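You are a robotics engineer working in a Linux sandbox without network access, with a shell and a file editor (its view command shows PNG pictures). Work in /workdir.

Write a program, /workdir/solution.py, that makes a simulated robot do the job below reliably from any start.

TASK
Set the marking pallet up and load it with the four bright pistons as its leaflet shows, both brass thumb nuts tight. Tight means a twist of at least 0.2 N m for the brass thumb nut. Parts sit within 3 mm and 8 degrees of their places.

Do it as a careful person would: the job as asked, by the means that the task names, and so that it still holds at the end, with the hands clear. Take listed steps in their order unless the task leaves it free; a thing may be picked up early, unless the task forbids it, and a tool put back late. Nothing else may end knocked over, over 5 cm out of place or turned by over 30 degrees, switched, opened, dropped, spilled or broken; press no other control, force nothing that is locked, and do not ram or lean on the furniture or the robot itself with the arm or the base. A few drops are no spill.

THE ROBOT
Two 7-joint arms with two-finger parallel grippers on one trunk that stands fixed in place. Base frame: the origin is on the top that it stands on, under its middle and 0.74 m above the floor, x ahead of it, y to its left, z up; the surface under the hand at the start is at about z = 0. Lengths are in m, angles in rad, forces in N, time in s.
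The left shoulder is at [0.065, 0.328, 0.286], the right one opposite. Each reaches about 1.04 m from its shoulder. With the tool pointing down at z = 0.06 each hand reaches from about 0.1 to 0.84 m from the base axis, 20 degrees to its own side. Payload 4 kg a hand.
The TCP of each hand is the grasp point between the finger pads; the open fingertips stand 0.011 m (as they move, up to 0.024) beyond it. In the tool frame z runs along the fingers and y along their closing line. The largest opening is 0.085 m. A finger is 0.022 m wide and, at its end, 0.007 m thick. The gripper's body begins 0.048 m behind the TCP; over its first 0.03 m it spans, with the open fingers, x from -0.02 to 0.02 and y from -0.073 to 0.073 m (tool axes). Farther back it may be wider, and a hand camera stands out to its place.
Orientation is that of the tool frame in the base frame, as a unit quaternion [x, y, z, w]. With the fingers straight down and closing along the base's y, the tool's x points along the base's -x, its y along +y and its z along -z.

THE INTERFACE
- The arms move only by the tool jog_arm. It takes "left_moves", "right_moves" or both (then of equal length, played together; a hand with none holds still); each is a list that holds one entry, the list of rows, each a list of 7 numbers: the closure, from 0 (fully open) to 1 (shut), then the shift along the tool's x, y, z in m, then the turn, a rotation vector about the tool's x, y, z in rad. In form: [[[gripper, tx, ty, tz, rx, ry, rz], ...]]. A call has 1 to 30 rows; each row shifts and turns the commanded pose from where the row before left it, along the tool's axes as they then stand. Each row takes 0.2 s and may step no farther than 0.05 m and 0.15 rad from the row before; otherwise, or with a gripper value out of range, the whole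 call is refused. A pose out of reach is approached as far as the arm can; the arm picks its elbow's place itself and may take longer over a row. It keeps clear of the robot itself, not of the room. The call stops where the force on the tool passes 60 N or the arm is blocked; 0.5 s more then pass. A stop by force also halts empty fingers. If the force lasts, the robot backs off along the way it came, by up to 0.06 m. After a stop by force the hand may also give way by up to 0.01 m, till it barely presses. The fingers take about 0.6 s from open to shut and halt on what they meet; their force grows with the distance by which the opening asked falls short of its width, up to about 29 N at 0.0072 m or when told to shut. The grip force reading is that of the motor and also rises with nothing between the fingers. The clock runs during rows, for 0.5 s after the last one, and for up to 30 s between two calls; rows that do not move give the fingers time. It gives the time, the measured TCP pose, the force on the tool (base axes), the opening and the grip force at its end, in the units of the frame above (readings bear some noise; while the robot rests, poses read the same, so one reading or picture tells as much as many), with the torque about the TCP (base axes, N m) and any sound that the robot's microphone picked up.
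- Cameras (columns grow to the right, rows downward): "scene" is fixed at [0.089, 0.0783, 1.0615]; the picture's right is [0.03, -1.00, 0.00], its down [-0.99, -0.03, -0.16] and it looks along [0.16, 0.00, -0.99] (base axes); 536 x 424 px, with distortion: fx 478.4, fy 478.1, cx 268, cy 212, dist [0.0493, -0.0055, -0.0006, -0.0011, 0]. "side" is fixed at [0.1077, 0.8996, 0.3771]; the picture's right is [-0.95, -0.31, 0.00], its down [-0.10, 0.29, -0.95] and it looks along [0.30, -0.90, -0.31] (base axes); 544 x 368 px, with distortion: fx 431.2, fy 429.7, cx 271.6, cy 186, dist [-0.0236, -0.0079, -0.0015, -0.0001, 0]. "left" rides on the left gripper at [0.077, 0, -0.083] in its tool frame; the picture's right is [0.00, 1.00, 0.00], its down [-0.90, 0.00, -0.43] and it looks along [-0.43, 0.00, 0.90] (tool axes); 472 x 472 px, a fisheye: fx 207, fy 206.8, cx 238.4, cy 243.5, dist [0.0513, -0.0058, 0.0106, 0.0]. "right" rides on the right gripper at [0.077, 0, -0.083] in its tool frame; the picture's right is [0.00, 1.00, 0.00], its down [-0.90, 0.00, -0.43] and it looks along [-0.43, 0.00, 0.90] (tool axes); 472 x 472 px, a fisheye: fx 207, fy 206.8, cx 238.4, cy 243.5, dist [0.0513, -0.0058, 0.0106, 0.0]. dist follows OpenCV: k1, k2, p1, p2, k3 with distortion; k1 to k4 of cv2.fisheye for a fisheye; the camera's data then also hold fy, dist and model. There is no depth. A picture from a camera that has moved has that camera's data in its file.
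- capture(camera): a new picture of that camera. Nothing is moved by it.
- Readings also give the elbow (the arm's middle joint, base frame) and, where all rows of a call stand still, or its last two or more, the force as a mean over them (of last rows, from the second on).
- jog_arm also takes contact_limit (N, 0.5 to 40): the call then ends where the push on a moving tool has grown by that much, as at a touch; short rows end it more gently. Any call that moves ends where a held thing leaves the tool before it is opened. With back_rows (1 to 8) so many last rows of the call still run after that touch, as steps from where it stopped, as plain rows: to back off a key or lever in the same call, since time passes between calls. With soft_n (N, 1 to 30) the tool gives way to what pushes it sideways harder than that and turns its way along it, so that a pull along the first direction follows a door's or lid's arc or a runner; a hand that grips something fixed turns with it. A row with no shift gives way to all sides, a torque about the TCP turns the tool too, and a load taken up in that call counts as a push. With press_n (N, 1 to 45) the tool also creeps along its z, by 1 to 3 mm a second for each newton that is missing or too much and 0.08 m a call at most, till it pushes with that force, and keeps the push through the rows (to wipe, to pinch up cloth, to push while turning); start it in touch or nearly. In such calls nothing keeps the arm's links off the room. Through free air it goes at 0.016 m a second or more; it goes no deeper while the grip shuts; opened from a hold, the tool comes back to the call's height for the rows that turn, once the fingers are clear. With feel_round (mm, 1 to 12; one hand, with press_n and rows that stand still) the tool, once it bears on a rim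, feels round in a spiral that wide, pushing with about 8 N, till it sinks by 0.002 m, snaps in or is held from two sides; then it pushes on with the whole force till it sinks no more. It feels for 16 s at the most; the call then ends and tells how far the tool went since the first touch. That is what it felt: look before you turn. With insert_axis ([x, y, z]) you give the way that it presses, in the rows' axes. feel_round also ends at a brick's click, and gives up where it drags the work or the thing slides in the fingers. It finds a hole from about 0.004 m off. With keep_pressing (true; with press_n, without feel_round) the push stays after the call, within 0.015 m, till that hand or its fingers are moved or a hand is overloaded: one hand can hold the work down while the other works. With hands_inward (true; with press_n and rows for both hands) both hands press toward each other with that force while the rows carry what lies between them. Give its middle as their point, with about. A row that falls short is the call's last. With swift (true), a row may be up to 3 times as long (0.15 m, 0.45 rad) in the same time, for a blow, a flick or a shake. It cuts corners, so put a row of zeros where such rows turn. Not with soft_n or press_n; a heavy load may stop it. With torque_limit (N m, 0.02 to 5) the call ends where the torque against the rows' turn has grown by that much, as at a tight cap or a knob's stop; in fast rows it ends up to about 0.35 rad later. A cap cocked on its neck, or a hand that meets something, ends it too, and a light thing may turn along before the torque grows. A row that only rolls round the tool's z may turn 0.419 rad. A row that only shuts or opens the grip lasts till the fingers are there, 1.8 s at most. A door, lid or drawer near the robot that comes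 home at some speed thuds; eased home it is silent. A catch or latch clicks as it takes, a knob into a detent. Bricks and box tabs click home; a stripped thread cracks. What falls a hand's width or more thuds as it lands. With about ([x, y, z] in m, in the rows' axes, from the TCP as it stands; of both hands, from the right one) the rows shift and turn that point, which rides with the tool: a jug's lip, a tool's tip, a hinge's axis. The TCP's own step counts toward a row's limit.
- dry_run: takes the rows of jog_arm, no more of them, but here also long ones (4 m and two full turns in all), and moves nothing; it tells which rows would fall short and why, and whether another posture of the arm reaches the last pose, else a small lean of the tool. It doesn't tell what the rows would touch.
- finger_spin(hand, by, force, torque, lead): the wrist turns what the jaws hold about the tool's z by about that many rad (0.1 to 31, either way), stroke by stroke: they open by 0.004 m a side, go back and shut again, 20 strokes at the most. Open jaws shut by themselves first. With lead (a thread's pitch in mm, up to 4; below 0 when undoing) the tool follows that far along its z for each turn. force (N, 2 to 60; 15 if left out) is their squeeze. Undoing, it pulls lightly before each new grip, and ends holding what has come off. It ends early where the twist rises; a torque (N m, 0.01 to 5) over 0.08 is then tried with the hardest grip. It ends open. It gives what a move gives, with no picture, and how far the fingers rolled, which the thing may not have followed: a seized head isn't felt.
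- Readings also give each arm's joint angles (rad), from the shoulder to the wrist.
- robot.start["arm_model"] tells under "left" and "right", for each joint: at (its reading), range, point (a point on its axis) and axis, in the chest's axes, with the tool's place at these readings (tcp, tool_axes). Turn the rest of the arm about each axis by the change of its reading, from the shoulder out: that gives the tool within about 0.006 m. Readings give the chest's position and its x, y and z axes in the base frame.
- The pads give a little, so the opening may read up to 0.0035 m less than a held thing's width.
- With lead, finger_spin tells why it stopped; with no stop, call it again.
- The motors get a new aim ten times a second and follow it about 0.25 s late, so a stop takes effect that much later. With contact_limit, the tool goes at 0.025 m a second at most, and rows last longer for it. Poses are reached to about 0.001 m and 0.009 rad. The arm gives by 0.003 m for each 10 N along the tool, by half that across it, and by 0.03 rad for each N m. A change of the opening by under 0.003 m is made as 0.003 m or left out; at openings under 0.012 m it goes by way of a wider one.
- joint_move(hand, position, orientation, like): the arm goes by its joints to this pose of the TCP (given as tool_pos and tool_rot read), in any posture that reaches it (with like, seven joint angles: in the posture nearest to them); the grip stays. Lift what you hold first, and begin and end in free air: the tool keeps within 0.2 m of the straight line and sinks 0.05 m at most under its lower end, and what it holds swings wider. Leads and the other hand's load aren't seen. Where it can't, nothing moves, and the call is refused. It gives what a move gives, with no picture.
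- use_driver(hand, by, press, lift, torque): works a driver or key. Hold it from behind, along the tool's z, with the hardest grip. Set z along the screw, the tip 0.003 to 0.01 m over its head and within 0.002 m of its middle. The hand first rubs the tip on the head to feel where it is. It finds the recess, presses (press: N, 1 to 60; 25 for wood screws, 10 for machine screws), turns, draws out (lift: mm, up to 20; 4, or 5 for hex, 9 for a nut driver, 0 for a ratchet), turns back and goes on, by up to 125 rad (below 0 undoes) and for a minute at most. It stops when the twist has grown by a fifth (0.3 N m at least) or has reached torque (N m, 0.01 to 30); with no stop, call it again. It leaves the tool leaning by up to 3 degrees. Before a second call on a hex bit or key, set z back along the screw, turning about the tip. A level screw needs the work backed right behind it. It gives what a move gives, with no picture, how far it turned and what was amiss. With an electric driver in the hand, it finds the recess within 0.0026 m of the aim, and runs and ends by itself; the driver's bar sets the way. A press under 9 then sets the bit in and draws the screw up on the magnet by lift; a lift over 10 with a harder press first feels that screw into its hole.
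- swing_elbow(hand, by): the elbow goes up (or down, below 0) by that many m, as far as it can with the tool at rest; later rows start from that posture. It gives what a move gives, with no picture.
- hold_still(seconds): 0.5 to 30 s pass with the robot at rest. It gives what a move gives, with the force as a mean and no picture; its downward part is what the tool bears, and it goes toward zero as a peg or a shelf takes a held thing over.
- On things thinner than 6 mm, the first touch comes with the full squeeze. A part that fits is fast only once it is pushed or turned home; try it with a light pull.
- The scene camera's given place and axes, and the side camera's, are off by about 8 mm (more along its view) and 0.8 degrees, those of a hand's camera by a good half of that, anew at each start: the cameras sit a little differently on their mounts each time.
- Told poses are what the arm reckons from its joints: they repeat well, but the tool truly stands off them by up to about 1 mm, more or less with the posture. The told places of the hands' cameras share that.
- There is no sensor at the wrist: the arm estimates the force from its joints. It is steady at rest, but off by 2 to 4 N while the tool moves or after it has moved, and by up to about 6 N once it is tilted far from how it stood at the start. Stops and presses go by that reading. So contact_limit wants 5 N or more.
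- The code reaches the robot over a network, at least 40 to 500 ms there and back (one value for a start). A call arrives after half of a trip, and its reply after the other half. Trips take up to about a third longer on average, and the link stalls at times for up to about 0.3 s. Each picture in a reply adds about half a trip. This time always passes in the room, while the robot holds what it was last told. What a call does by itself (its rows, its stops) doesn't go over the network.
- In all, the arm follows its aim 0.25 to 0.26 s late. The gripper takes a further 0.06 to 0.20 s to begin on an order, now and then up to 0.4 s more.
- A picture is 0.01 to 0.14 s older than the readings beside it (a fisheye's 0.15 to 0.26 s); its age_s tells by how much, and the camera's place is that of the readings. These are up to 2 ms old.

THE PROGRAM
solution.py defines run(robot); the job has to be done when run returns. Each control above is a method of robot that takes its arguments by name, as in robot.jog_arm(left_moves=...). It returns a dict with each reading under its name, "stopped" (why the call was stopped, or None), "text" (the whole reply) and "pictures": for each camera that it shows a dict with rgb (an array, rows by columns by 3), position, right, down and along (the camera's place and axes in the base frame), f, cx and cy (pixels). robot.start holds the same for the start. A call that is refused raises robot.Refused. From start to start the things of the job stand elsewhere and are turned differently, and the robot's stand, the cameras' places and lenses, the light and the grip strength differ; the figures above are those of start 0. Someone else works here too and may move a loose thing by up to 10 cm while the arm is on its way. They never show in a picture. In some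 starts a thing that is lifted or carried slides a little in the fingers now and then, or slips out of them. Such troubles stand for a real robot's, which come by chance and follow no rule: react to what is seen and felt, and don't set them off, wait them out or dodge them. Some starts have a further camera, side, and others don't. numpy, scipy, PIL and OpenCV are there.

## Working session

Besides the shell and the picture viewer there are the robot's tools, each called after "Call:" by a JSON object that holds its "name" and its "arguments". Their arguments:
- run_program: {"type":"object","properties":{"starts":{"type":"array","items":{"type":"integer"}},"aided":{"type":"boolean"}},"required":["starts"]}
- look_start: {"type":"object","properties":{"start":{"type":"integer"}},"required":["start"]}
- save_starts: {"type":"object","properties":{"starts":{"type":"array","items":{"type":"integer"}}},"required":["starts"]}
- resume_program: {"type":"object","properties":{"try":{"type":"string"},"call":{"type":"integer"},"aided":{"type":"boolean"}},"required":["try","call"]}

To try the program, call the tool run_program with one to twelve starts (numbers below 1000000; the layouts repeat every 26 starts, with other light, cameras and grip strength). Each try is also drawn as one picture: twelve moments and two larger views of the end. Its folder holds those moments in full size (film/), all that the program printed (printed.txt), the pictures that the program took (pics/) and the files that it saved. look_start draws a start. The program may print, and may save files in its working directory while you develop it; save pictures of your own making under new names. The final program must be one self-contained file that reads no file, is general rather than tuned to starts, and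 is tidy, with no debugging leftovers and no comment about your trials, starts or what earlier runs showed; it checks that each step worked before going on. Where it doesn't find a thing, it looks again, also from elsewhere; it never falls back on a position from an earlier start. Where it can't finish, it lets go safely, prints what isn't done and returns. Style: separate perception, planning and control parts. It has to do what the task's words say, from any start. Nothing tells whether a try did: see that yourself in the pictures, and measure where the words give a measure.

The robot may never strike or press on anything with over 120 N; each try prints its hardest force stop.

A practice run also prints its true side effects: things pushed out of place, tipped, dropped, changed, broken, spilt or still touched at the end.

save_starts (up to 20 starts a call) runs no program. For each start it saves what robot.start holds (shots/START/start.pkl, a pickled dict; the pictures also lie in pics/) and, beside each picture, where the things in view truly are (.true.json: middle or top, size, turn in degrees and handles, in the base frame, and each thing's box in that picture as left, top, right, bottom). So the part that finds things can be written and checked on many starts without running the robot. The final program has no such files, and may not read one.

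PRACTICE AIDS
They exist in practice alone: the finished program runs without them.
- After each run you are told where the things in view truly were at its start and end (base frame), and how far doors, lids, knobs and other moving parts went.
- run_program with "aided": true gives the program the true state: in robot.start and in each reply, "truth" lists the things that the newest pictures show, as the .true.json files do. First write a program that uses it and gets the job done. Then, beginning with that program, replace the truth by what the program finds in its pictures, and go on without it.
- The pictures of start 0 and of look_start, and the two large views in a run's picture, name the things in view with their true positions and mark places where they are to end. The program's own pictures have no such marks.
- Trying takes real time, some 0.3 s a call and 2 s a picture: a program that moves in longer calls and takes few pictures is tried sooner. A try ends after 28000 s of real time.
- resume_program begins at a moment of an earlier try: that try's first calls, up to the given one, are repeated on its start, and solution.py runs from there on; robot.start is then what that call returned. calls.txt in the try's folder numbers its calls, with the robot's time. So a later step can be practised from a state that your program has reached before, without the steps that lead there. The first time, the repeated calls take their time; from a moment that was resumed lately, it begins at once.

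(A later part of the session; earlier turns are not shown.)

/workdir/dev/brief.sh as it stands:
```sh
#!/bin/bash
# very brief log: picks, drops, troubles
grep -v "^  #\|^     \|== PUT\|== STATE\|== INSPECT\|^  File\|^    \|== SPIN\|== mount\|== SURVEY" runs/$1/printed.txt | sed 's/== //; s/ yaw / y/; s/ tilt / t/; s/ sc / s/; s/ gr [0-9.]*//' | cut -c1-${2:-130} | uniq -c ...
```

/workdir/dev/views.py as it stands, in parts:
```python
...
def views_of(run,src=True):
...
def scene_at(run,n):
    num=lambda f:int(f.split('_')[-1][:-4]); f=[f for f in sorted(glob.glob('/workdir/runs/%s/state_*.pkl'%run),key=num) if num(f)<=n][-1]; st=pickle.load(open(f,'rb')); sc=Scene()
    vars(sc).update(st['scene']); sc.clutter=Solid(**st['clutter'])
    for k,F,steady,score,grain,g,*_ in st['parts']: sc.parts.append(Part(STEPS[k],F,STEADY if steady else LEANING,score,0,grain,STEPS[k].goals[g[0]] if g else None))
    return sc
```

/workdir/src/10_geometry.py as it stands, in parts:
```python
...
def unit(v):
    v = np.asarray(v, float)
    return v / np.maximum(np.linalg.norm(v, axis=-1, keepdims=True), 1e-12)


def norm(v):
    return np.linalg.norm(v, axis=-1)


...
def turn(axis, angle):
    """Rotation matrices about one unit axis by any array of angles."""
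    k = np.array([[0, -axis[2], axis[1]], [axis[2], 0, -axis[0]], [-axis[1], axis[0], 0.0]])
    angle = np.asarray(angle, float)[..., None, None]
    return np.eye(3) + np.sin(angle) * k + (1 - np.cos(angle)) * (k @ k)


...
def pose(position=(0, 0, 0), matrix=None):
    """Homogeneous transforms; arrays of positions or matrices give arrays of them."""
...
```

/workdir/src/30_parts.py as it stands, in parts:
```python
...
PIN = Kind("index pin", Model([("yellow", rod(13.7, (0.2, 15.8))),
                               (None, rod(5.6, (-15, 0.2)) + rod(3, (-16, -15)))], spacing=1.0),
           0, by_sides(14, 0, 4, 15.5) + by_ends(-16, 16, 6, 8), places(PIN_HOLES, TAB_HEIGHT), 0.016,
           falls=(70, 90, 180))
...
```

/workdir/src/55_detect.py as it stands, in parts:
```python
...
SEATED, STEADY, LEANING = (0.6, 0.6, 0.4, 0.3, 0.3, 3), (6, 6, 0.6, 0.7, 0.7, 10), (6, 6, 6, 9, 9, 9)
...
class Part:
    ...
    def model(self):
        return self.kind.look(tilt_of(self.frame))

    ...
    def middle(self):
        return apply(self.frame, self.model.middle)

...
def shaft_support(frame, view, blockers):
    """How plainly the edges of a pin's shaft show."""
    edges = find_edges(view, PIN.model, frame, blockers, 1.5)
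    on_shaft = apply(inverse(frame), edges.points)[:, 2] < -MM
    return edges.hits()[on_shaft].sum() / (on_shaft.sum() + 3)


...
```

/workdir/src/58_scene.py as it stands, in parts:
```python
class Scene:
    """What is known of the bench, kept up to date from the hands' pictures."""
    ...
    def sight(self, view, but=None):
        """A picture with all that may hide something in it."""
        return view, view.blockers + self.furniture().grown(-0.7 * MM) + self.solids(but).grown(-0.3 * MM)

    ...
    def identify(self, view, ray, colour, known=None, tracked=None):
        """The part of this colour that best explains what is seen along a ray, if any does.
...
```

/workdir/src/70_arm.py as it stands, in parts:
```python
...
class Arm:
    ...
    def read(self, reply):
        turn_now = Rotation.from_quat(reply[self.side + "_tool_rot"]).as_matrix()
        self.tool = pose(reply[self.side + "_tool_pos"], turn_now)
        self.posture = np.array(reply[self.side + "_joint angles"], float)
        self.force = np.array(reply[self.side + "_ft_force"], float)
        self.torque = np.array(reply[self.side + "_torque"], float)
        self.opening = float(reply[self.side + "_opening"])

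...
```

View /workdir/tmp/p.png

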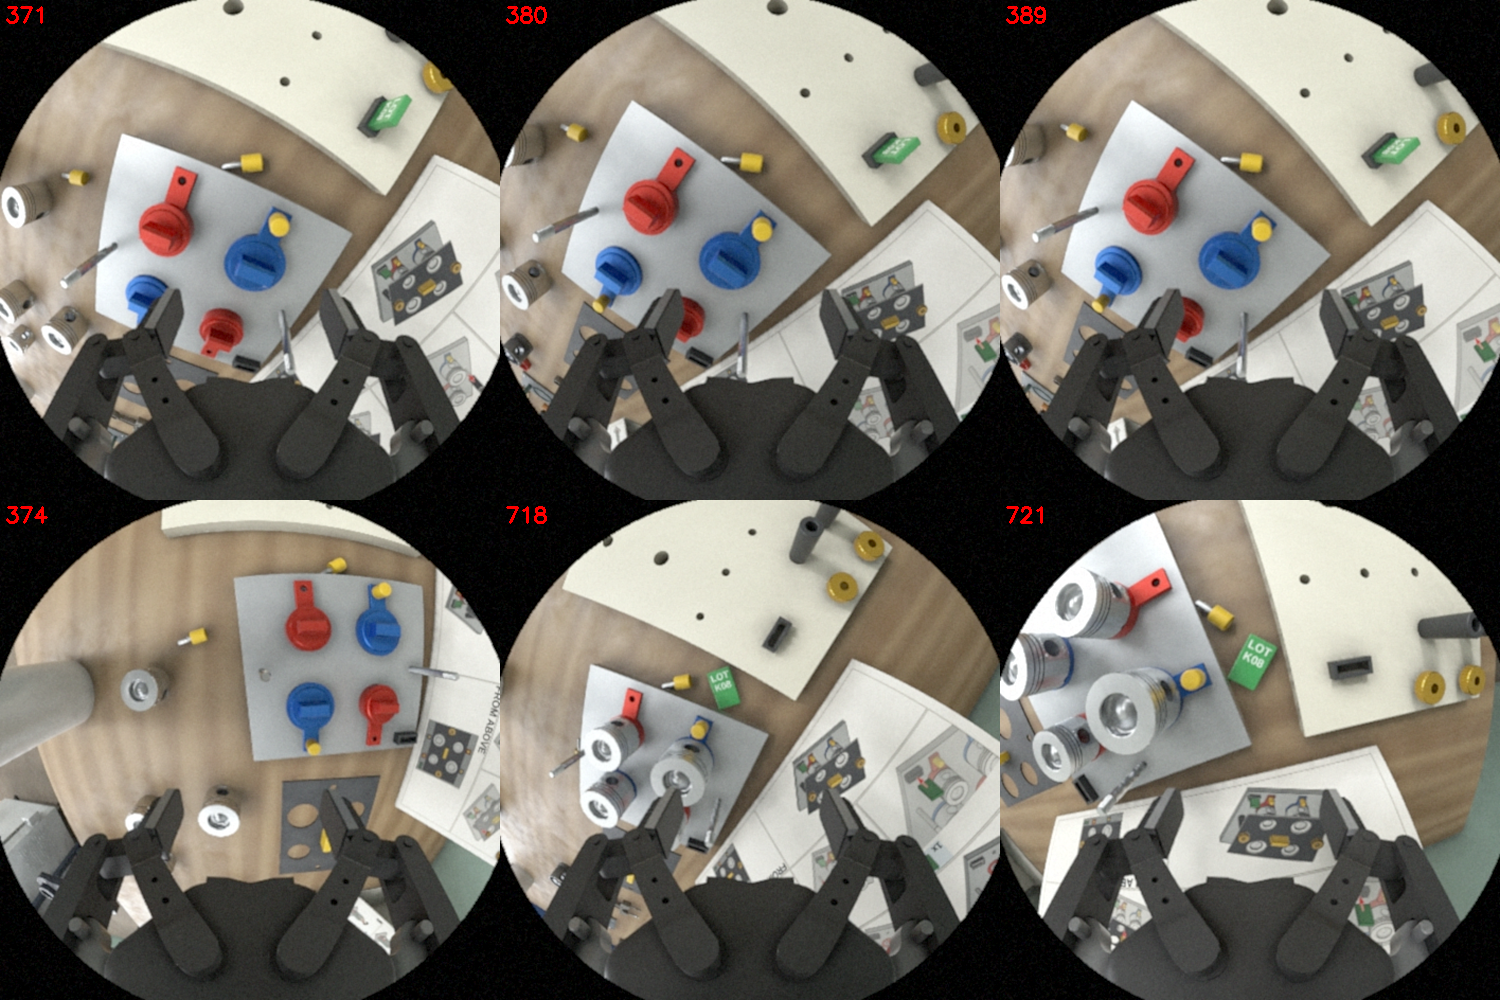

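```bash
cd /workdir && cat src/55_detect.py; cat dev/views.py; sed -n 1,45p src/58_scene.py | head -5; grep -n "class Part" -A48 src/*.py | cut -d- -f3- | head -60
```

```text
# ======================================================================================
# Perception: the loose parts
# ======================================================================================

SEATED, STEADY, LEANING = (0.6, 0.6, 0.4, 0.3, 0.3, 3), (6, 6, 0.6, 0.7, 0.7, 10), (6, 6, 6, 9, 9, 9)
LIKELY, FAIR, SURE, CERTAIN = 0.5, 0.56, 0.65, 0.8
FAINT = 0.2    # allowed for a piston, which hardly stands out against the pallet
STAMP, SLACK, FALLEN = 30, 7, 0.7


@dataclass(eq=False)
class Part:
    """A part as last seen.

    since is the first picture that can show it lying like this, grain the size of a pixel on it,
    edges how many of them were in sight, and bore how plainly a piston's pin bore was seen.
    """

    kind: Kind
    frame: np.ndarray
    spread: tuple
    score: float = 0.0
    since: int = 0
    grain: float = 1.0
    goal: np.ndarray = None
    edges: float = 0.0
    bore: float = 0.0

    @property
    def model(self):
        return self.kind.look(tilt_of(self.frame))

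    @property
    def middle(self):
        return apply(self.frame, self.model.middle)

    @property
    def fallen(self):
        return tilt_of(self.frame) > FALLEN

    @property
    def trusted(self):
        """A fallen part has so many ways to match that it counts only when seen from near."""
        return (self.goal is not None or self.score > SURE and self.grain < 1.2 * MM
                or self.score > CERTAIN and not self.fallen)

    @property
    def solid(self):
        return self.kind.model.solid.moved(self.frame)


def resting_turns(kind, tilts):
    """The ways in which a kind can lie at the given tilts, as far as its outline tells them apart."""
    yaws = np.radians(np.arange(0, 360, 15))
    rolls = [0.0] if kind.is_round else np.radians(np.arange(0, 360 / kind.symmetry, 45))
    turns = []
    for tilt in tilts:
        if tilt % 180:
            turns += [turn(Z, yaws) @ turn(X, math.radians(tilt)) @ turn(Z, roll) for roll in rolls]
        else:
            own = yaws[:1] if kind.is_round else yaws[:len(yaws) // kind.symmetry]
            turns.append(turn(Z, own) @ turn(X, math.radians(tilt)))
    return np.concatenate(turns)


def resting_poses(model, turns, view, ray, level):
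    """Poses in which a model, turned in the given ways, rests on a level with its coloured middle on a ray."""
    heights = level - (turns[:, 2] @ model.hull.T).min(axis=1)
    in_hole = (turns[:, 2, 2] > 0.999) & (heights > level + MM) & (level > 0)
    turns = np.concatenate([turns, turns[in_hole]])
    heights = np.concatenate([heights, np.full(in_hole.sum(), level)])
    middles = turns @ model.middle
    points = view.eye + ray * ((heights + middles[:, 2] - view.eye[2]) / ray[2])[:, None]
    return pose(points - middles, turns)


def match_outlines(view, model, frames, blockers, lookalikes):
    """Slides the outline of each pose over the model's colour; gives scores and shifted poses."""
    middles = apply(frames, [model.middle])[:, 0]
    along, reach = unit(middles[0] - view.eye), np.median(norm(middles - view.eye))
    across = swing(-Z, along)[:, :2].T
    cell = model.blob_radius / (STAMP / 2 - 3.5)
    steps = (np.arange(STAMP + 2 * SLACK) - (STAMP - 1) / 2 - SLACK) * cell
    cells = view.eye + reach * along + steps[:, None, None] * across[1] + steps[:, None] * across[0]
    known = view.sees(cells) & (blockers.entry(view.eye, cells) > 1)
    known &= np.isinf(lookalikes.entry(view.eye, cells))
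    member = view.sample(view.layer(model.colour), view.project(cells)) * known
    rays = apply(frames, model.blob.hull().reshape(-1, 3)) - view.eye
    corners = (rays @ across.T) * (reach / cell / (rays @ along))[..., None] + (STAMP - 1) / 2
    stamps = np.zeros((len(frames), 2, STAMP, STAMP), np.uint8)
    for (inside, band), pieces in zip(stamps, np.round(corners * 16).astype(np.int32).reshape(len(frames), -1, 32, 2)):
        for points in pieces:
            middle = points.mean(axis=0)
            points = points - 7 * unit(points - middle)
            cv2.fillConvexPoly(inside, cv2.convexHull(points.astype(np.int32)), 1, cv2.LINE_8, 4)
        band[:] = cv2.dilate(inside, np.ones((5, 5), np.uint8)) - inside
    stamps = stamps.reshape(-1, STAMP * STAMP).astype(np.float32)
    windows = np.lib.stride_tricks.sliding_window_view(np.float32([member, known]), (STAMP, STAMP), (1, 2))
    coloured, seen = np.moveaxis((stamps @ windows.reshape(-1, STAMP * STAMP).T).reshape(len(stamps), 2, -1), 1, 0)
    share = coloured / np.maximum(seen, 0.75 * stamps.sum(axis=1)[:, None] + 1)
    scores = share[0::2] - share[1::2]
    rows, columns = np.divmod(scores.argmax(axis=1), 2 * SLACK + 1)
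    rays = along * reach + cell * np.stack([columns - SLACK, rows - SLACK], axis=-1) @ across
    found = view.eye + rays * ((middles[:, 2] - view.eye[2]) / rays[:, 2])[:, None]
    return scores.max(axis=1), shifted(frames, found - middles)


def best_outlines(kind, scores, frames, count):
    """The best matching poses that differ from each other."""
    chosen = []
    for i in np.argsort(-scores)[:60]:
        if len(chosen) == count or scores[i] < max(0.35, scores.max() - 0.2):
            break
        turns = [kind.mismatch(frames[i], other, kind.is_round)[1] for _, other in chosen]
        heights = [abs(frames[i, 2, 3] - other[2, 3]) for _, other in chosen]
        if all(angle > 0.35 or height > 8 * MM for angle, height in zip(turns, heights)):
            chosen.append((scores[i], frames[i]))
    return chosen


def shaft_support(frame, view, blockers):
    """How plainly the edges of a pin's shaft show."""
    edges = find_edges(view, PIN.model, frame, blockers, 1.5)
    on_shaft = apply(inverse(frame), edges.points)[:, 2] < -MM
    return edges.hits()[on_shaft].sum() / (on_shaft.sum() + 3)


def wrong_end(kind, frame, view, blockers):
    """How plainly a pin's shaft or a spigot's stub shows at the end where this pose has none."""
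    flipped = frame @ pose(2 * kind.model.middle, turn(X, np.pi))
    if kind is PIN:
        own, other = (shaft_support(either, view, blockers) for either in (frame, flipped))
        return ramp(other - max(own, LIKELY), 0, 0.14)
    if kind not in SPIGOTS or apply(inverse(frame), view.eye)[2] < 0:
        return 0.0
    points = apply(flipped, kind.model.paints[1][1].grown(-3 * MM).hull()[0])
    clear = view.sees(points) & (blockers.entry(view.eye, points) > 1)
    clear &= np.isfinite(kind.model.blob.moved(frame).grown(-2 * MM).entry(view.eye, points))
    bare = 1 - view.sample(view.layer(kind.model.colour), view.project(points))
    return ramp(np.sum(bare * clear) / len(points), 0.25, 0.55)


def side_darkness(kind, frame, sights):
    """How dark the side of a standing piston is; where it is hardly in sight, that is left in doubt."""
    ring, values = circle(kind.width / 2, 0 * Z, Z, 3 * MM)[0], [np.full(6, 0.57)]
    middles = apply(frame, np.outer([0.2, 0.35, 0.5, 0.65], kind.model.middle))
    for view, blockers in sights:
        facing = ring[np.sum(unit(view.eye - frame[:3, 3] - ring) * unit(ring), axis=1) > 0.25]
        points = (middles[:, None] + facing).reshape(-1, 3)
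        points = points[view.sees(points) & (blockers.entry(view.eye, points) > 1)]
        values.append(view.sample(view.layer("dark"), view.project(points)))
    return np.concatenate(values).mean()


def piston_score(kind, frame, sights, score):
    """The score of a piston's edges, weighed by what tells its ends apart; only another job's pistons are dark."""
    model = kind.look(tilt_of(frame))
    if model is kind.looks[0]:
        depth = max(groove_depth(kind, frame, *sight) for sight in sights)
        too_far = ramp(sights[0][0].pixel_size(frame[:3, 3]) / MM, 1.15, 1.4)
        return score * max(0.9 * too_far, ramp(depth, 0.01, 0.03)) + 0.35 * ramp(depth, 0.01, 0.06)
    other, flipped = kind.look(np.pi - tilt_of(frame)), frame @ pose(kind.model.middle, turn(X, np.pi))
    lead = max((rim_support(model, frame, *sight) - rim_support(other, flipped, *sight) for sight in sights), key=abs)
    if model is kind.model:
        return score * ramp(lead, -0.05, 0.3)
    return score * ramp(lead, -0.1, 0.1) * ramp(side_darkness(kind, frame, sights), 0.7, 0.45)


def rim_support(model, frame, view, blockers):
    """How plainly the upper end of a standing piston shows the rim of its bowl, or of its hollow skirt."""
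    edges = find_edges(view, model, frame, blockers, 1.5)
    on_rim = norm(edges.points - apply(frame, model.middle)) < 0.95 * model.blob_radius
    on_rim &= np.abs(apply(inverse(frame), edges.points)[:, 2] - model.middle[2]) < MM
    return edges.hits()[on_rim].sum() / (on_rim.sum() + 3)


def groove_depth(kind, frame, view, blockers):
    """How much darker than their neighbourhood a lying piston's ring grooves are; that tells its ends apart."""
    height = kind.model.middle[2]
    ring = circle(kind.width / 2, 0 * Z, Z, 2 * MM)[0]
    ring = ring[unit(view.eye - apply(frame, ring)) @ frame[:3, :3] * unit(ring) @ np.ones(3) > 0.4]
    heights = np.linspace(-1.5, 1.5, 7)[:, None, None] * MM + (GROOVES[:, None] + [-0.052, 0, 0.052]) * height
    points = apply(frame, ring + heights[..., None, None] * Z)
    clear = (view.sees(points) & (blockers.entry(view.eye, points) > 1)).all(axis=2)
    below, on, above = np.moveaxis(view.sample(view.layer("shade"), view.project(points)), 2, 0)
    depth = np.clip(on - np.maximum(below, above), -0.2, 0.2)
    return np.max(np.sum(depth * clear, axis=(1, 2)) / (np.sum(clear, axis=(1, 2)) + 5))


def bore_angle(kind, frame, sights):
    """The turn about a piston's axis that lays its pin bore on the darkest spot of its side."""
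    mark = kind.model.marks[-1]
    centre = mark.points.mean(axis=0)
    rim = (mark.points - centre)[np.abs(mark.points - centre)[:, 2] < 4 * MM]
    inside, beside = centre + np.vstack([0.6 * rim, 0.25 * rim]), centre + rim * [1.45, 1, 1]
    angles = np.radians(np.arange(0, 360, 2.0))
    turned_frames = frame @ pose(matrix=turn(Z, angles))
    evidence = np.zeros(len(angles))
    for view, blockers in sights:
        points = [apply(turned_frames, p) for p in (inside, beside)]
        dark, light = (view.sample(view.layer("shade"), view.project(p)).mean(axis=1) for p in points)
        middles = points[0].mean(axis=1)
        facing = np.sum(unit(view.eye - middles) * turned_frames[:, :3, 1], axis=1)
        clear = (view.sees(points[1]) & (blockers.entry(view.eye, points[1]) > 1)).all(axis=1)
        size = np.clip(facing * 5 * MM / view.pixel_size(middles) - 0.5, 0, 3)
        evidence += clear * size * (np.minimum(dark - light, 1.2) - 0.25)
    evidence = ndimage.gaussian_filter1d(evidence.reshape(2, -1).sum(axis=0), 1.5, mode="wrap")
    return wrap(angles[np.argmax(evidence)], np.pi), evidence.max()


def label_contrast(frame, view):
    """How much lighter the key's visible face is at its top, where the lettering is, than at its foot."""
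    side = math.copysign(3, (view.eye - frame[:3, 3]) @ frame[:3, 1])
    halves = [np.stack(np.meshgrid(np.arange(-8, 9), side, np.arange(low, low + 13)), axis=-1) for low in (4, 23)]
    foot, top = (view.sample(view.layer("shade"), view.project(apply(frame, h * MM))).mean() for h in halves)
    return foot - top
"""views_of(run) -> {call: View} with the calibrated mounts and robot blockers, without replaying"""
exec(open('/workdir/dev/replay.py').read())
import re
def views_of(run,src=True):
    d='/workdir/runs/'+run; log=load_log(d)
    if 'View' not in globals(): load_code(d,src)
    sts=sorted(glob.glob(d+'/state_*.pkl'),key=lambda f:int(f.split('_')[-1][:-4])); st=pickle.load(open(sts[-1],'rb'))
    off=int(re.search(r'#(\d+)',open(d+'/printed.txt').read()).group(1))-1
    class R: start={**st['start'],**log[0][2]}
    rig=Rig(R); out={}
    for n,(name,kw,r) in enumerate(log):
        if isinstance(r,str) or n==0: continue
        if name!='capture':
            for a in rig.arms: a.read(r)
            continue
        (cam,p),=decode(r)['pictures'].items()
        if cam not in st['arms'] or st['arms'][cam]['mount'] is None: continue
        v=rig.view(p); v.frame=v.told@st['arms'][cam]['mount']; v.trust=1; a=[a for a in rig.arms if a.side==cam][0]; v.tool=a.tool; v.opening=a.opening; out[n+off]=v
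    return out
def scene_at(run,n):
    num=lambda f:int(f.split('_')[-1][:-4]); f=[f for f in sorted(glob.glob('/workdir/runs/%s/state_*.pkl'%run),key=num) if num(f)<=n][-1]; st=pickle.load(open(f,'rb')); sc=Scene()
    vars(sc).update(st['scene']); sc.clutter=Solid(**st['clutter'])
    for k,F,steady,score,grain,g,*_ in st['parts']: sc.parts.append(Part(STEPS[k],F,STEADY if steady else LEANING,score,0,grain,STEPS[k].goals[g[0]] if g else None))
    return sc
class Scene:
    """What is known of the bench, kept up to date from the hands' pictures."""

    def __init__(self):
        self.views, self.parts, self.leaflets = [], [], []
src/55_detect.py:12:class Part:
    """A part as last seen.

    since is the first picture that can show it lying like this, grain the size of a pixel on it,
    edges how many of them were in sight, and bore how plainly a piston's pin bore was seen.
    """

    kind: Kind
    frame: np.ndarray
    spread: tuple
    score: float = 0.0
    since: int = 0
    grain: float = 1.0
    goal: np.ndarray = None
    edges: float = 0.0
    bore: float = 0.0

    @property
    def model(self):
        return self.kind.look(tilt_of(self.frame))

    @property
    def middle(self):
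        return apply(self.frame, self.model.middle)

    @property
    def fallen(self):
        return tilt_of(self.frame) > FALLEN

    @property
    def trusted(self):
        """A fallen part has so many ways to match that it counts only when seen from near."""
        return (self.goal is not None or self.score > SURE and self.grain < 1.2 * MM
                or self.score > CERTAIN and not self.fallen)

    @property
    def solid(self):
        return self.kind.model.solid.moved(self.frame)


def resting_turns(kind, tilts):
    """The ways in which a kind can lie at the given tilts, as far as its outline tells them apart."""
    yaws = np.radians(np.arange(0, 360, 15))
    rolls = [0.0] if kind.is_round else np.radians(np.arange(0, 360 / kind.symmetry, 45))
    turns = []
    for tilt in tilts:
        if tilt % 180:
            turns += [turn(Z, yaws) @ turn(X, math.radians(tilt)) @ turn(Z, roll) for roll in rolls]
        else:
```

```bash
cd /workdir && cat dev/lib.py | head -60; cat src/45_fit.py | sed -n 1,141p; cat > tmp/t3.py <<'E'
exec(open('/workdir/dev/views.py').read())
V=views_of('035_start93'); sc=scene_at('035_start93',371); sc.upset={PIN}
sc.parts=[p for p in sc.parts if norm(p.middle[:2]-[.4,.46])>.03]
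_r=Scene.refine
def rf(s,part,view,known=None):
    r=_r(s,part,view,known); sg=s.sight(view,known); fl=r.frame@pose(2*PIN.model.middle,turn(X,np.pi))
    if r.kind is PIN: print('   ',(r.frame[:3,3]*1e3).round(1),r.frame[:3,2].round(2),'S' if r.spread is STEADY else 'L','sc %.2f n %d'%(r.score,r.edges),'shaft %.2f other %.2f'%(shaft_support(r.frame,*sg),shaft_support(fl,*sg)))
    return r
Scene.refine=rf
for n in (380,389):
    v=V[n]; p=sc.identify(v,unit(np.array([.402,.46,.007])-v.eye),'yellow'); print(n,p.frame[:3,3],p.frame[:3,2],p.score)
E
python3 tmp/t3.py 2>&1 | grep -v "^==" 
```

```text
import glob,pickle,sys,json,time
sys.path.insert(0,"/workdir"); from tools_truth import truth,start
for f in sorted(glob.glob('/workdir/src/*.py')): exec(compile(open(f).read(),f,'exec'))
np.set_printoptions(precision=3,suppress=True,linewidth=200)
def rec(f):
    d=pickle.load(open(f,'rb')); v=View(d['pic'],robot_of(d['r'],eye=d['pic']['position'])); v.tool=d['T']; v.op=d['op']; v.hand=hand_solid(d['op']).moved(d['T']); v.r=d['r']; return v
S0=start(0); CH={s:Chain(S0['arm_model'][s],S0['chest position']) for s in('left','right')}
def robot_of(r,eye):
    out=stand_solid(CH.values())
    for s in CH:
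        T=pose(r[s+'_tool_pos'],Rotation.from_quat(r[s+'_tool_rot']).as_matrix())
        out+=arm_solid(CH[s],np.array(r[s+'_joint angles']))+(hand_solid(r[s+'_opening'])+fittings()).moved(T)
    return out[out.distances(np.array(eye,float))>.012]
def start_views(s):
    r=start(s); return [View(p,robot_of(r,p['position'])) for p in r['pictures'].values()]
def crop(v,c,half,n=450,gamma=1):
    uv=v.project(c); h=half/v.pixel_size(c); s=n/(2*h)
    M=np.array([[s,0,n/2-s*uv[0]],[0,s,n/2-s*uv[1]]])
    im=cv2.warpAffine(v.bytes.astype(np.float32) if hasattr(v,"bytes") else v.rgb,M,(n,n),flags=cv2.INTER_CUBIC)
    return (255*np.clip(im/255,0,1)**gamma).astype(np.uint8)[...,::-1].copy(),M
def overlay(v,model,F,blockers,half=None,n=450,gamma=.7,c=None):
    im,M=crop(v,apply(F,model.middle) if c is None else c,half or model.radius*1.15,n,gamma)
    e=find_edges(v,model,F,blockers,1.5)
    for p,h,t in zip(v.project(e.points)@M[:,:2].T+M[:,2],e.hits(),e.weights>.5):
        cv2.circle(im,(int(p[0]*8),int(p[1]*8)),12 if t else 8,((0,255,0) if t else (255,255,0)) if h>.5 else (255,0,255),-1,cv2.LINE_AA,3)
    return im
def grid(ims,cols):
    ims=list(ims)
    while len(ims)%cols: ims.append(np.zeros_like(ims[0]))
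    return np.vstack([np.hstack(ims[i:i+cols]) for i in range(0,len(ims),cols)])
def show(F): return '(%.1f %.1f %.1f) yaw %.1f tilt %.1f'%(*(F[:3,3]*1000),np.degrees(yaw_of(F)),np.degrees(tilt_of(F)))
def dims(make,x0,obs,free=None,rounds=4,spread=(3,3,3,3,3,10),prior=2.0):
    """obs: list of [frame, sights, spread?]; refine the sizes x and all frames"""
    x=np.array(x0,float); free=list(range(len(x))) if free is None else free
    for it in range(rounds):
        m=make(x); rows=[];res=[];W=[]; sp=[np.full(len(free),prior)]
        for k,o in enumerate(obs):
            s=o[2] if len(o)>2 else spread
            o[0]=fit_edges(m,o[0],o[1],s,(2,1.5) if it else (4,3,2,1.5)).frame
            sp.append(np.r_[np.array(s[:3])*MM,np.radians(s[3:])]+1e-7)
            for v,b in o[1]:
                e=find_edges(v,m,o[0],b,2 if it<2 else 1.5)
                if not len(e.points): continue
                J=np.zeros((len(e.points),len(free)+6*len(obs))); J[:,len(free)+6*k:len(free)+6*k+6]=e.jacobian(pose(apply(o[0],m.middle)))
                from scipy.spatial import cKDTree
                eye=apply(inverse(o[0]),v.eye)
                allp=lambda m:np.vstack([m.creases[0],m.solid.flanks(eye,m.spacing)[0]]+[k.points for k in m.marks])
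                P0=allp(m); idx=cKDTree(P0).query(apply(inverse(o[0]),e.points))[1]
                for j,i in enumerate(free):
                    for h in (1e-4,-1e-4):
                        y=x.copy(); y[i]+=h; P1=allp(make(y))
                        if len(P1)==len(P0): J[:,j]=(((P1-P0)[idx]@o[0][:3,:3].T)*e.slopes).sum(1)/h; break
                rows.append(J);res.append(e.offsets);W.append(e.found)
        sp=np.concatenate(sp); J=np.vstack(rows); r=np.concatenate(res); W=np.concatenate(W)
        st=robust_step(J,r,W,sp,0*sp,.8 if it<2 else .5); x[free]+=st[:len(free)]
        for k,o in enumerate(obs):
            A=pose(apply(o[0],m.middle)); o[0]=A@twist(st[len(free)+6*k:len(free)+6*k+6])@inverse(A)@o[0]
    sd=np.sqrt(np.diag(np.linalg.inv((J.T*W/.25)@J+np.diag(sp**-2.))))[:len(free)]
    print('dims',np.round(x,2),'\n  sd',np.round(sd,2),'res',np.median(np.abs(r-J@st)[W>.5]).round(3)); return x
NAMES={'blue spigot':BLUE_SPIGOT,'red spigot':RED_SPIGOT,'index pin':PIN,'wide bright piston':WIDE_PISTON,'narrow bright piston':NARROW_PISTON,'spacer sleeve':SLEEVE,'mask plate':MASK}
CREASE, ANY_EDGE = -2, -1


@dataclass
class Edges:
    """Edges of a model as found in one picture."""

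    points: np.ndarray
    slopes: np.ndarray
    offsets: np.ndarray
    found: np.ndarray
    weights: np.ndarray

    def jacobian(self, anchor):
        """Pixels that each edge moves per shift along and turn about the anchor's axes."""
        lever = np.cross(self.points - anchor[:3, 3], self.slopes)
        return np.hstack([self.slopes @ anchor[:3, :3], lever @ anchor[:3, :3]])

    def hits(self):
        return self.found * np.exp(-0.5 * (self.offsets / 0.9) ** 2)

    def support(self):
        return np.sum(self.hits() * self.weights) / (self.weights.sum() + 1)


def visible_edges(view, model, frame, blockers):
    """The model's edge points in sight, their normals, and which colour layer falls across each.

    Edges that are seen nearly end on are thinned out, for their points crowd together in the picture.
    """
    eye = apply(inverse(frame), view.eye)
    points, tangents = (np.concatenate(p) for p in zip(model.creases, model.solid.flanks(eye, model.spacing)))
    side_on = norm(np.cross(tangents, unit(points - eye))) > 0.5 * (np.arange(len(points)) * 0.618 % 1)
    points, tangents = points[side_on], tangents[side_on]
    normals = unit(np.cross(tangents, points - eye))
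    probe = 1.5 * normals * (norm(points - eye) / view.focal[0])[:, None]
    layers = np.full(len(points), CREASE)
    for colour, solid in model.paints[::-1]:
        if colour:
            on_it = np.abs(solid.distance(points)) < 0.05 * MM
            behind, ahead = (np.isfinite(solid.entry(eye, points + s * probe)) for s in (-1, 1))
            outline = on_it & (behind != ahead)
            normals[outline & ahead] *= -1
            layers[outline] = LAYERS.index(colour)
    for mark in model.marks:
        facing = unit(eye - mark.points) @ mark.normal > 0.3
        outward = np.cross(mark.tangents, mark.normal)[facing] * mark.sign
        across = unit(np.cross(mark.tangents, mark.points - eye))[facing]
        across *= np.sign(np.sum(across * outward, axis=1))[:, None]
        points, normals = np.vstack([points, mark.points[facing]]), np.vstack([normals, across])
        layers = np.append(layers, np.full(len(across), LAYERS.index(mark.layer) if mark.layer else ANY_EDGE))
    free = model.solid.grown(-0.02 * MM).entry(eye, points) > 1
    points, normals, layers = apply(frame, points[free]), normals[free] @ frame[:3, :3].T, layers[free]
    size = view.pixel_size(points)[:, None]
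    free = view.sees(points)
    for side in (-1.5, 1.5):
        free &= blockers.entry(view.eye, points + side * size * normals) > 1
    return points[free], normals[free], layers[free]


def find_edges(view, model, frame, blockers, reach):
    """Searches across each of the model's edges, as far as reach pixels, for the real one.

    An edge with the wrong colour behind it counts less but still counts, for gloss and shade hide colours.
    """
    points, normals, layers = visible_edges(view, model, frame, blockers)
    if not len(points):
        return Edges(points, normals, *np.zeros((3, 0)))
    pixels = view.project(points)
    along = unit(view.project(points + 1e-5 * np.cross(normals, unit(points - view.eye))) - pixels)
    across = along[:, ::-1] * [1, -1]
    scale = np.sum((view.project(points + 1e-5 * normals) - pixels) * across, axis=1) / 1e-5
    across *= np.sign(scale)[:, None]
    steps = np.arange(-math.ceil(reach * 3) - 4, math.ceil(reach * 3) + 5) / 3
    track = pixels[:, None] + steps[:, None] * across[:, None]
    colour = sum(view.sample(view.layer("rgb"), track + s * along[:, None], cv2.INTER_CUBIC) for s in (-0.7, 0.7))
    contrast = norm(colour[:, 5:-1] - colour[:, 1:-5]) / 2
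    gate = np.full(contrast.shape, 1.0)
    for index in set(layers[layers >= 0]):
        level = view.sample(view.layer(LAYERS[index]), track[layers == index])
        gate[layers == index] = np.clip((level[:, :-6] - level[:, 6:]) / 0.25, 0.3, 1)
    steps = steps[3:-3]
    left, peak, right = contrast[:, :-2], contrast[:, 1:-1], contrast[:, 2:]
    strength = np.where((peak >= left) & (peak > right), peak * gate[:, 1:-1], 0)
    best = np.argmax(np.sqrt(strength) * np.exp(-0.5 * (steps[1:-1] / reach) ** 2), axis=1)
    left, peak, right, strength, gate = (v[np.arange(len(best)), best]
                                         for v in (left, peak, right, strength, gate[:, 1:-1]))
    offsets = steps[best + 1] + np.clip((left - right) / (left - 2 * peak + right - 1e-6), -1, 1) / 6
    dimness = np.clip(200 / (colour.mean(axis=(1, 2)) + 1), 1, 1.8)
    found = ramp(strength * dimness, 5, 17) * (0.65 + 0.35 * gate)
    return Edges(points, normals * np.abs(scale)[:, None], offsets, found, np.where(layers == CREASE, 0.35, 1))


def robust_step(jacobian, offsets, weights, spread, pull, scale):
    """The step that best explains the offsets, against a prior that pulls it back to -pull."""
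    step = np.zeros(len(spread))
    for width in (2 * scale, scale, scale, scale):
        share = weights / (1 + ((offsets - jacobian @ step) / width) ** 2) ** 2 / EDGE_NOISE ** 2
        information = (jacobian.T * share) @ jacobian + np.diag(spread ** -2.0)
        step = np.linalg.solve(information, jacobian.T @ (share * offsets) - pull / spread ** 2)
    return step


def twist(step):
    return pose(step[:3], rotation(step[3:]))


@dataclass
class Fit:
    """A pose found from edges; for each picture, the share that agree and how many were in sight."""

    frame: np.ndarray
    supports: list
    counts: list

    @property
    def support(self):
        return np.dot(self.supports, self.counts) / (sum(self.counts) + 1e-9)


def fit_edges(model, frame, sights, spread, reaches=(3, 2, 1.5, 1.5), axes=None):
    """Moves a model till its edges lie on those of some pictures, given with what blocks them.

    spread is the prior's standard deviation (mm and degrees) along and about the given axes; each
    round searches as many pixels as its reach, and with no round the pose is only judged.
    """
    spread = np.concatenate([np.array(spread[:3]) * MM, np.radians(spread[3:])]) + 1e-7
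    anchor = pose(apply(frame, model.middle), np.eye(3) if axes is None else axes)
    total = np.zeros(6)
    edges = [] if reaches else [find_edges(view, model, frame, blockers, 1.5) for view, blockers in sights]
    for reach in reaches:
        edges = [find_edges(view, model, frame, blockers, reach) for view, blockers in sights]
        weights = np.concatenate([e.found * e.weights for e in edges])
        step = robust_step(np.vstack([e.jacobian(anchor) for e in edges]),
                           np.concatenate([e.offsets for e in edges]), weights, spread, total, reach / 2)
        frame = anchor @ twist(step) @ inverse(anchor) @ frame
        for e in edges:
            e.offsets -= e.jacobian(anchor) @ step
        anchor[:3, 3] = apply(frame, model.middle)
        total += step
    return Fit(frame, [e.support() for e in edges], [e.weights.sum() for e in edges])
    [401.6 460.5  34. ] [ 0. -0.  1.] S sc 0.30 n 43 shaft 0.00 other 0.25
    [401.5 460.8  18. ] [-0.  0.  1.] S sc 0.27 n 43 shaft 0.00 other 0.30
    [408.3 465.1  24.9] [-0.81 -0.59  0.  ] S sc 0.19 n 81 shaft 0.14 other 0.32
    [407.7 465.    6.9] [-0.8 -0.6  0. ] L sc 0.76 n 81 shaft 0.17 other 0.49
    [395.6 455.2  24.9] [0.75 0.66 0.  ] S sc 0.33 n 81 shaft 0.49 other 0.08
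    [395.3 455.4   6.8] [0.79 0.62 0.05] L sc 0.84 n 96 shaft 0.48 other 0.13
    [408.  465.3   7.8] [-0.75 -0.57  0.34] S sc 0.70 n 94 shaft 0.15 other 0.44
    [405.7 463.6  25.8] [-0.78 -0.52  0.34] S sc -0.04 n 92 shaft 0.20 other 0.47
    [397.4 456.9  25.8] [0.7  0.63 0.34] S sc 0.24 n 93 shaft 0.51 other 0.08
    [396.4 456.2   7.8] [0.72 0.6  0.34] S sc 0.72 n 92 shaft 0.45 other 0.08
    [395.1 455.1   6.8] [0.78 0.63 0.  ] S sc 0.88 n 78 shaft 0.58 other 0.12
    [407.7 465.    6.8] [-0.8 -0.6  0. ] S sc 0.79 n 81 shaft 0.16 other 0.45
    [394.1 457.   24.9] [0.9  0.43 0.  ] S sc 0.12 n 80 shaft 0.37 other 0.25
    [408.6 463.4  24.9] [-0.91 -0.42  0.  ] S sc 0.08 n 81 shaft 0.26 other 0.35
380 [0.395 0.455 0.007] [0.785 0.617 0.045] 0.8001480918590471
    [401.  461.2  34. ] [-0. -0.  1.] S sc 0.30 n 43 shaft 0.00 other 0.29
    [401.8 460.7  18. ] [-0. -0.  1.] S sc 0.29 n 43 shaft 0.00 other 0.27
    [407.6 465.8  24.9] [-0.74 -0.67  0.  ] S sc 0.17 n 81 shaft 0.12 other 0.43
    [407.4 464.6   6.8] [-0.79 -0.6   0.06] L sc 0.80 n 98 shaft 0.17 other 0.37
    [395.6 454.9  24.9] [0.73 0.68 0.  ] S sc 0.29 n 81 shaft 0.47 other 0.13
    [394.8 454.8   7.9] [ 0.78  0.62 -0.07] L sc 0.86 n 97 shaft 0.43 other 0.17
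    [408.1 465.2   7.8] [-0.75 -0.57  0.34] S sc 0.63 n 94 shaft 0.11 other 0.46
    [396.5 456.    7.8] [0.72 0.6  0.34] S sc 0.63 n 92 shaft 0.43 other 0.12
    [409.7 465.   25.8] [-0.8  -0.49  0.34] S sc -0.03 n 93 shaft 0.10 other 0.37
    [397.7 456.4  25.8] [0.72 0.6  0.34] S sc 0.21 n 93 shaft 0.51 other 0.09
    [395.3 454.9   6.8] [0.77 0.64 0.  ] S sc 0.88 n 78 shaft 0.55 other 0.18
    [407.6 465.    6.8] [-0.78 -0.62  0.  ] S sc 0.79 n 81 shaft 0.17 other 0.46
    [394.1 456.8  24.9] [0.91 0.42 0.  ] S sc 0.14 n 80 shaft 0.36 other 0.17
    [408.7 463.1  24.9] [-0.93 -0.37  0.  ] S sc 0.08 n 81 shaft 0.23 other 0.33
389 [0.395 0.455 0.008] [ 0.785  0.616 -0.068] 0.8162341995755571
```

```bash
cd /workdir && bash dev/brief.sh 035_start87 125 | head -24; grep -n "focus blue\|capture" runs/035_start87/printed.txt | grep -B1 "focus blue" | grep -v "^--" | tail -24 | cut -c1-150
```

```text
PICK blue spigot (602.0 837.1 10.0) y115.1 t0.0 s0.83 S left cost 2.3 pitch 0 grip 0 goal 2.1s
DROP blue spigot (578.8 822.1 104.9) y109.8 t7.0
the blue spigot slipped out of the fingers
PICK blue spigot (160.6 892.4 10.0) y24.7 t0.0 s0.82 S left cost 1.1 pitch 0 grip 0 goal 0.3s
the blue spigot slipped out of the fingers
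PICK blue spigot (317.2 648.1 28.0) y-160.7 t38.7 s0.77 L left cost 2.5 pitch 8 grip 0 goal 2.3s
PICK blue spigot (711.3 888.1 22.4) y157.4 t139.3 s0.67 L left cost 22.6 pitch 90 grip 3 STAGE60 12.8s
what was taken for a blue spigot does not look like one from near
PICK blue spigot (711.6 888.1 22.4) y158.6 t140.0 s0.67 L left cost 28.1 pitch 90 grip 3 STAGE60 13.3s
what was taken for a blue spigot does not look like one from near
PICK blue spigot (711.6 888.0 22.4) y159.7 t140.0 s0.66 L left cost 33.3 pitch 90 grip 3 STAGE60 14.2s
what was taken for a blue spigot does not look like one from near
found no blue spigot
PICK blue spigot (711.5 888.0 22.4) y158.0 t140.0 s0.65 L left cost 38.1 pitch 90 grip 3 STAGE60 14.6s
what was taken for a blue spigot does not look like one from near
      2 found no blue spigot
PICK blue spigot (711.6 888.2 22.3) y159.2 t140.1 s0.65 L left cost 43.3 pitch 90 grip 3 STAGE60 43.6s
what was taken for a blue spigot does not look like one from near
PICK blue spigot (711.6 888.1 22.4) y159.0 t140.0 s0.65 L left cost 48.2 pitch 90 grip 3 STAGE60 38.7s
what was taken for a blue spigot does not look like one from near
PICK blue spigot (711.6 888.0 22.3) y158.1 t139.9 s0.68 L left cost 53.1 pitch 90 grip 3 STAGE60 39.5s
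what was taken for a blue spigot does not look like one from near
PICK blue spigot (711.5 888.1 22.4) y159.1 t140.1 s0.65 L left cost 58.3 pitch 90 grip 3 STAGE60 39.7s
what was taken for a blue spigot does not look like one from near
619:  #505 capture
620:     focus blue spigot (711.6 888.1 22.4) yaw 159.0 tilt 140.0 sc 0.65 gr 1.09 L d [ 0.  -0.2 -0.2] r [ 0.2 -0.1  0.5]
626:  #510 capture
627:     focus blue spigot (711.6 888.2 22.1) yaw 157.4 tilt 140.2 sc 0.58 gr 1.02 L d [-0.   0.2  0.1] r [-0.1  0.4 -0.5]
634:  #515 capture
635:     focus blue spigot (711.6 888.0 22.3) yaw 158.1 tilt 139.9 sc 0.68 gr 1.09 L d [-0.1 -0.2  0. ] r [ 0.3 -0.1  0.4]
641:  #520 capture
642:     focus blue spigot (711.6 888.1 22.2) yaw 157.5 tilt 140.3 sc 0.59 gr 1.02 L d [ 0.   0.1 -0.1] r [-0.3  0.  -0.5]
649:  #525 capture
650:     focus blue spigot (711.5 888.1 22.4) yaw 159.1 tilt 140.1 sc 0.65 gr 1.09 L d [ 0.1 -0.2 -0.1] r [ 0.2 -0.4  0.6]
656:  #530 capture
657:     focus blue spigot (711.6 888.1 22.2) yaw 157.4 tilt 140.2 sc 0.58 gr 1.02 L d [-0.1  0.2  0.1] r [-0.2  0.4 -0.5]
664:  #535 capture
665:     focus blue spigot (711.8 888.2 22.2) yaw 158.6 tilt 140.0 sc 0.66 gr 1.09 L d [-0.1  0.1 -0. ] r [ 0.2 -0.3  0.5]
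671:  #540 capture
672:     focus blue spigot (711.6 888.2 22.1) yaw 158.7 tilt 140.1 sc 0.57 gr 1.02 L d [0.2 0.  0.1] r [-0.1 -0.2 -0.4]
679:  #545 capture
680:     focus blue spigot (711.5 888.1 22.3) yaw 158.7 tilt 139.9 sc 0.67 gr 1.09 L d [ 0.1 -0.2 -0.1] r [0.1 0.2 0.4]
686:  #550 capture
687:     focus blue spigot (711.6 888.2 22.1) yaw 157.9 tilt 140.2 sc 0.59 gr 1.02 L d [-0.1  0.2  0. ] r [-0.2  0.1 -0.4]
694:  #555 capture
695:     focus blue spigot (711.5 888.1 22.3) yaw 158.4 tilt 139.9 sc 0.66 gr 1.09 L d [ 0.1 -0.2 -0. ] r [0.2 0.  0.5]
701:  #560 capture
702:     focus blue spigot (711.6 888.2 22.2) yaw 158.2 tilt 140.1 sc 0.56 gr 1.02 L d [-0.1  0.1 -0. ] r [-0.2 -0.1 -0.5]
```

```bash
cd /workdir && bash dev/brief.sh 035_start86 125 | head -40; bash dev/brief.sh 035_start90 125 | grep -n "narrow" | head -20
```

```text
PICK blue spigot (324.0 562.1 20.5) y-0.1 t0.5 s0.89 L left cost 0.5 pitch 0 grip 0 goal 1.3s
DROP blue spigot (329.0 545.1 116.4) y4.8 t1.8
the blue spigot slipped out of the fingers
PICK blue spigot (329.3 545.3 29.9) y3.2 t0.5 s0.85 L left cost 0.5 pitch 0 grip 0 goal 0.1s
PICK blue spigot (222.8 705.8 13.4) y82.2 t31.8 s0.77 L left cost 1.6 pitch 15 grip 0 goal 0.3s
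PICK red spigot (80.4 558.2 10.9) y-112.0 t11.6 s0.95 L left cost 1.3 pitch 8 grip 0 goal 1.9s
DROP red spigot (86.1 554.1 127.4) y-115.1 t16.5
the red spigot slipped out of the fingers
PICK red spigot (360.5 723.3 10.4) y-75.5 t11.9 s0.90 L left cost 1.0 pitch 0 grip 0 goal 0.2s
the red spigot slipped out of the fingers
PICK red spigot (127.5 536.2 26.2) y-97.4 t135.0 s0.97 L left cost 14.9 pitch 90 grip 10 STAGE60 14.8s
PICK red spigot (292.3 96.7 11.3) y117.7 t29.0 s0.91 L left cost 2.0 pitch 15 grip 0 goal 1.5s
the red spigot slipped out of the fingers
PICK red spigot (288.6 111.7 11.2) y117.1 t27.2 s0.85 L left cost 2.2 pitch 22 grip 0 goal 1.7s
PICK red spigot (261.5 -167.7 44.0) y-150.6 t22.1 s0.67 L left cost 2.2 pitch 0 grip 0 goal 0.8s
the red spigot is not where it was seen
found no red spigot
PICK red spigot (289.8 -155.9 35.8) y-43.2 t37.6 s0.62 L left cost 3.5 pitch 22 grip 0 goal 1.5s
the red spigot is not where it was seen
PICK red spigot (266.0 -166.3 43.7) y58.7 t30.3 s0.67 L left cost 3.1 pitch 8 grip 0 goal 2.7s
the red spigot is not where it was seen
      2 found no way to bring the red spigot to its place
PICK red spigot (260.4 -169.6 46.7) y106.9 t33.3 s0.56 L left cost 3.2 pitch 0 grip 0 goal 1.6s
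the red spigot is not where it was seen
PICK red spigot (265.3 -173.3 50.1) y-168.7 t29.4 s0.66 L left cost 2.8 pitch 0 grip 0 goal 1.2s
the red spigot is not where it was seen
PICK red spigot (263.4 -135.0 49.9) y-26.0 t14.1 s0.66 L left cost 4.0 pitch 0 grip 0 goal 0.8s
the red spigot is not where it was seen
PICK red spigot (236.5 -146.7 54.1) y62.4 t18.8 s0.69 L left cost 2.0 pitch 15 grip 0 goal 0.7s
the red spigot is not where it was seen
PICK red spigot (256.0 -165.5 50.6) y119.4 t28.8 s0.68 L left cost 2.6 pitch 0 grip 0 goal 0.9s
the red spigot is not where it was seen
found no way to bring the red spigot to its place
GIVE UP red spigot
Not done: 4 x index pin, 2 x wide piston, 2 x narrow piston, 1 x key, 2 x spacer sleeve, 1 x mask plate, 2 x thumb nut
real 1607 s cpu 388 s calls 967
37:PICK narrow piston (136.5 58.4 -0.0) y-10.1 t0.0 s1.05 S bore 7.7 left cost 1.1 pitch 8 grip 0 goal 2.3s
38:the fingers did not shut on the narrow piston
39:PICK narrow piston (135.9 58.4 -0.0) y-10.2 t0.0 s1.05 S bore 4.7 left cost 1.0 pitch 8 grip 0 goal 1.4s
40:the narrow piston is not where it was seen
41:PICK narrow piston (237.2 117.9 0.0) y7.9 t0.0 s0.91 S bore 4.7 left cost 1.6 pitch 8 grip 0 goal 2.5s
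42:DROP narrow piston (248.1 153.0 109.7) y9.0 t3.1
43:the narrow piston slipped out of the fingers
44:PICK narrow piston (193.1 88.4 0.0) y-8.2 t0.0 s1.07 S bore 0.6 left cost 0.4 pitch 8 grip 0 goal 0.5s
45:      4 found no narrow piston
46:PICK narrow piston (211.0 -120.1 0.0) y-15.1 t0.0 s0.56 S bore 0.7 left cost 0.7 pitch 15 grip 0 goal 1.0s
47:what was taken for a narrow piston does not look like one from near
48:GIVE UP narrow piston
```

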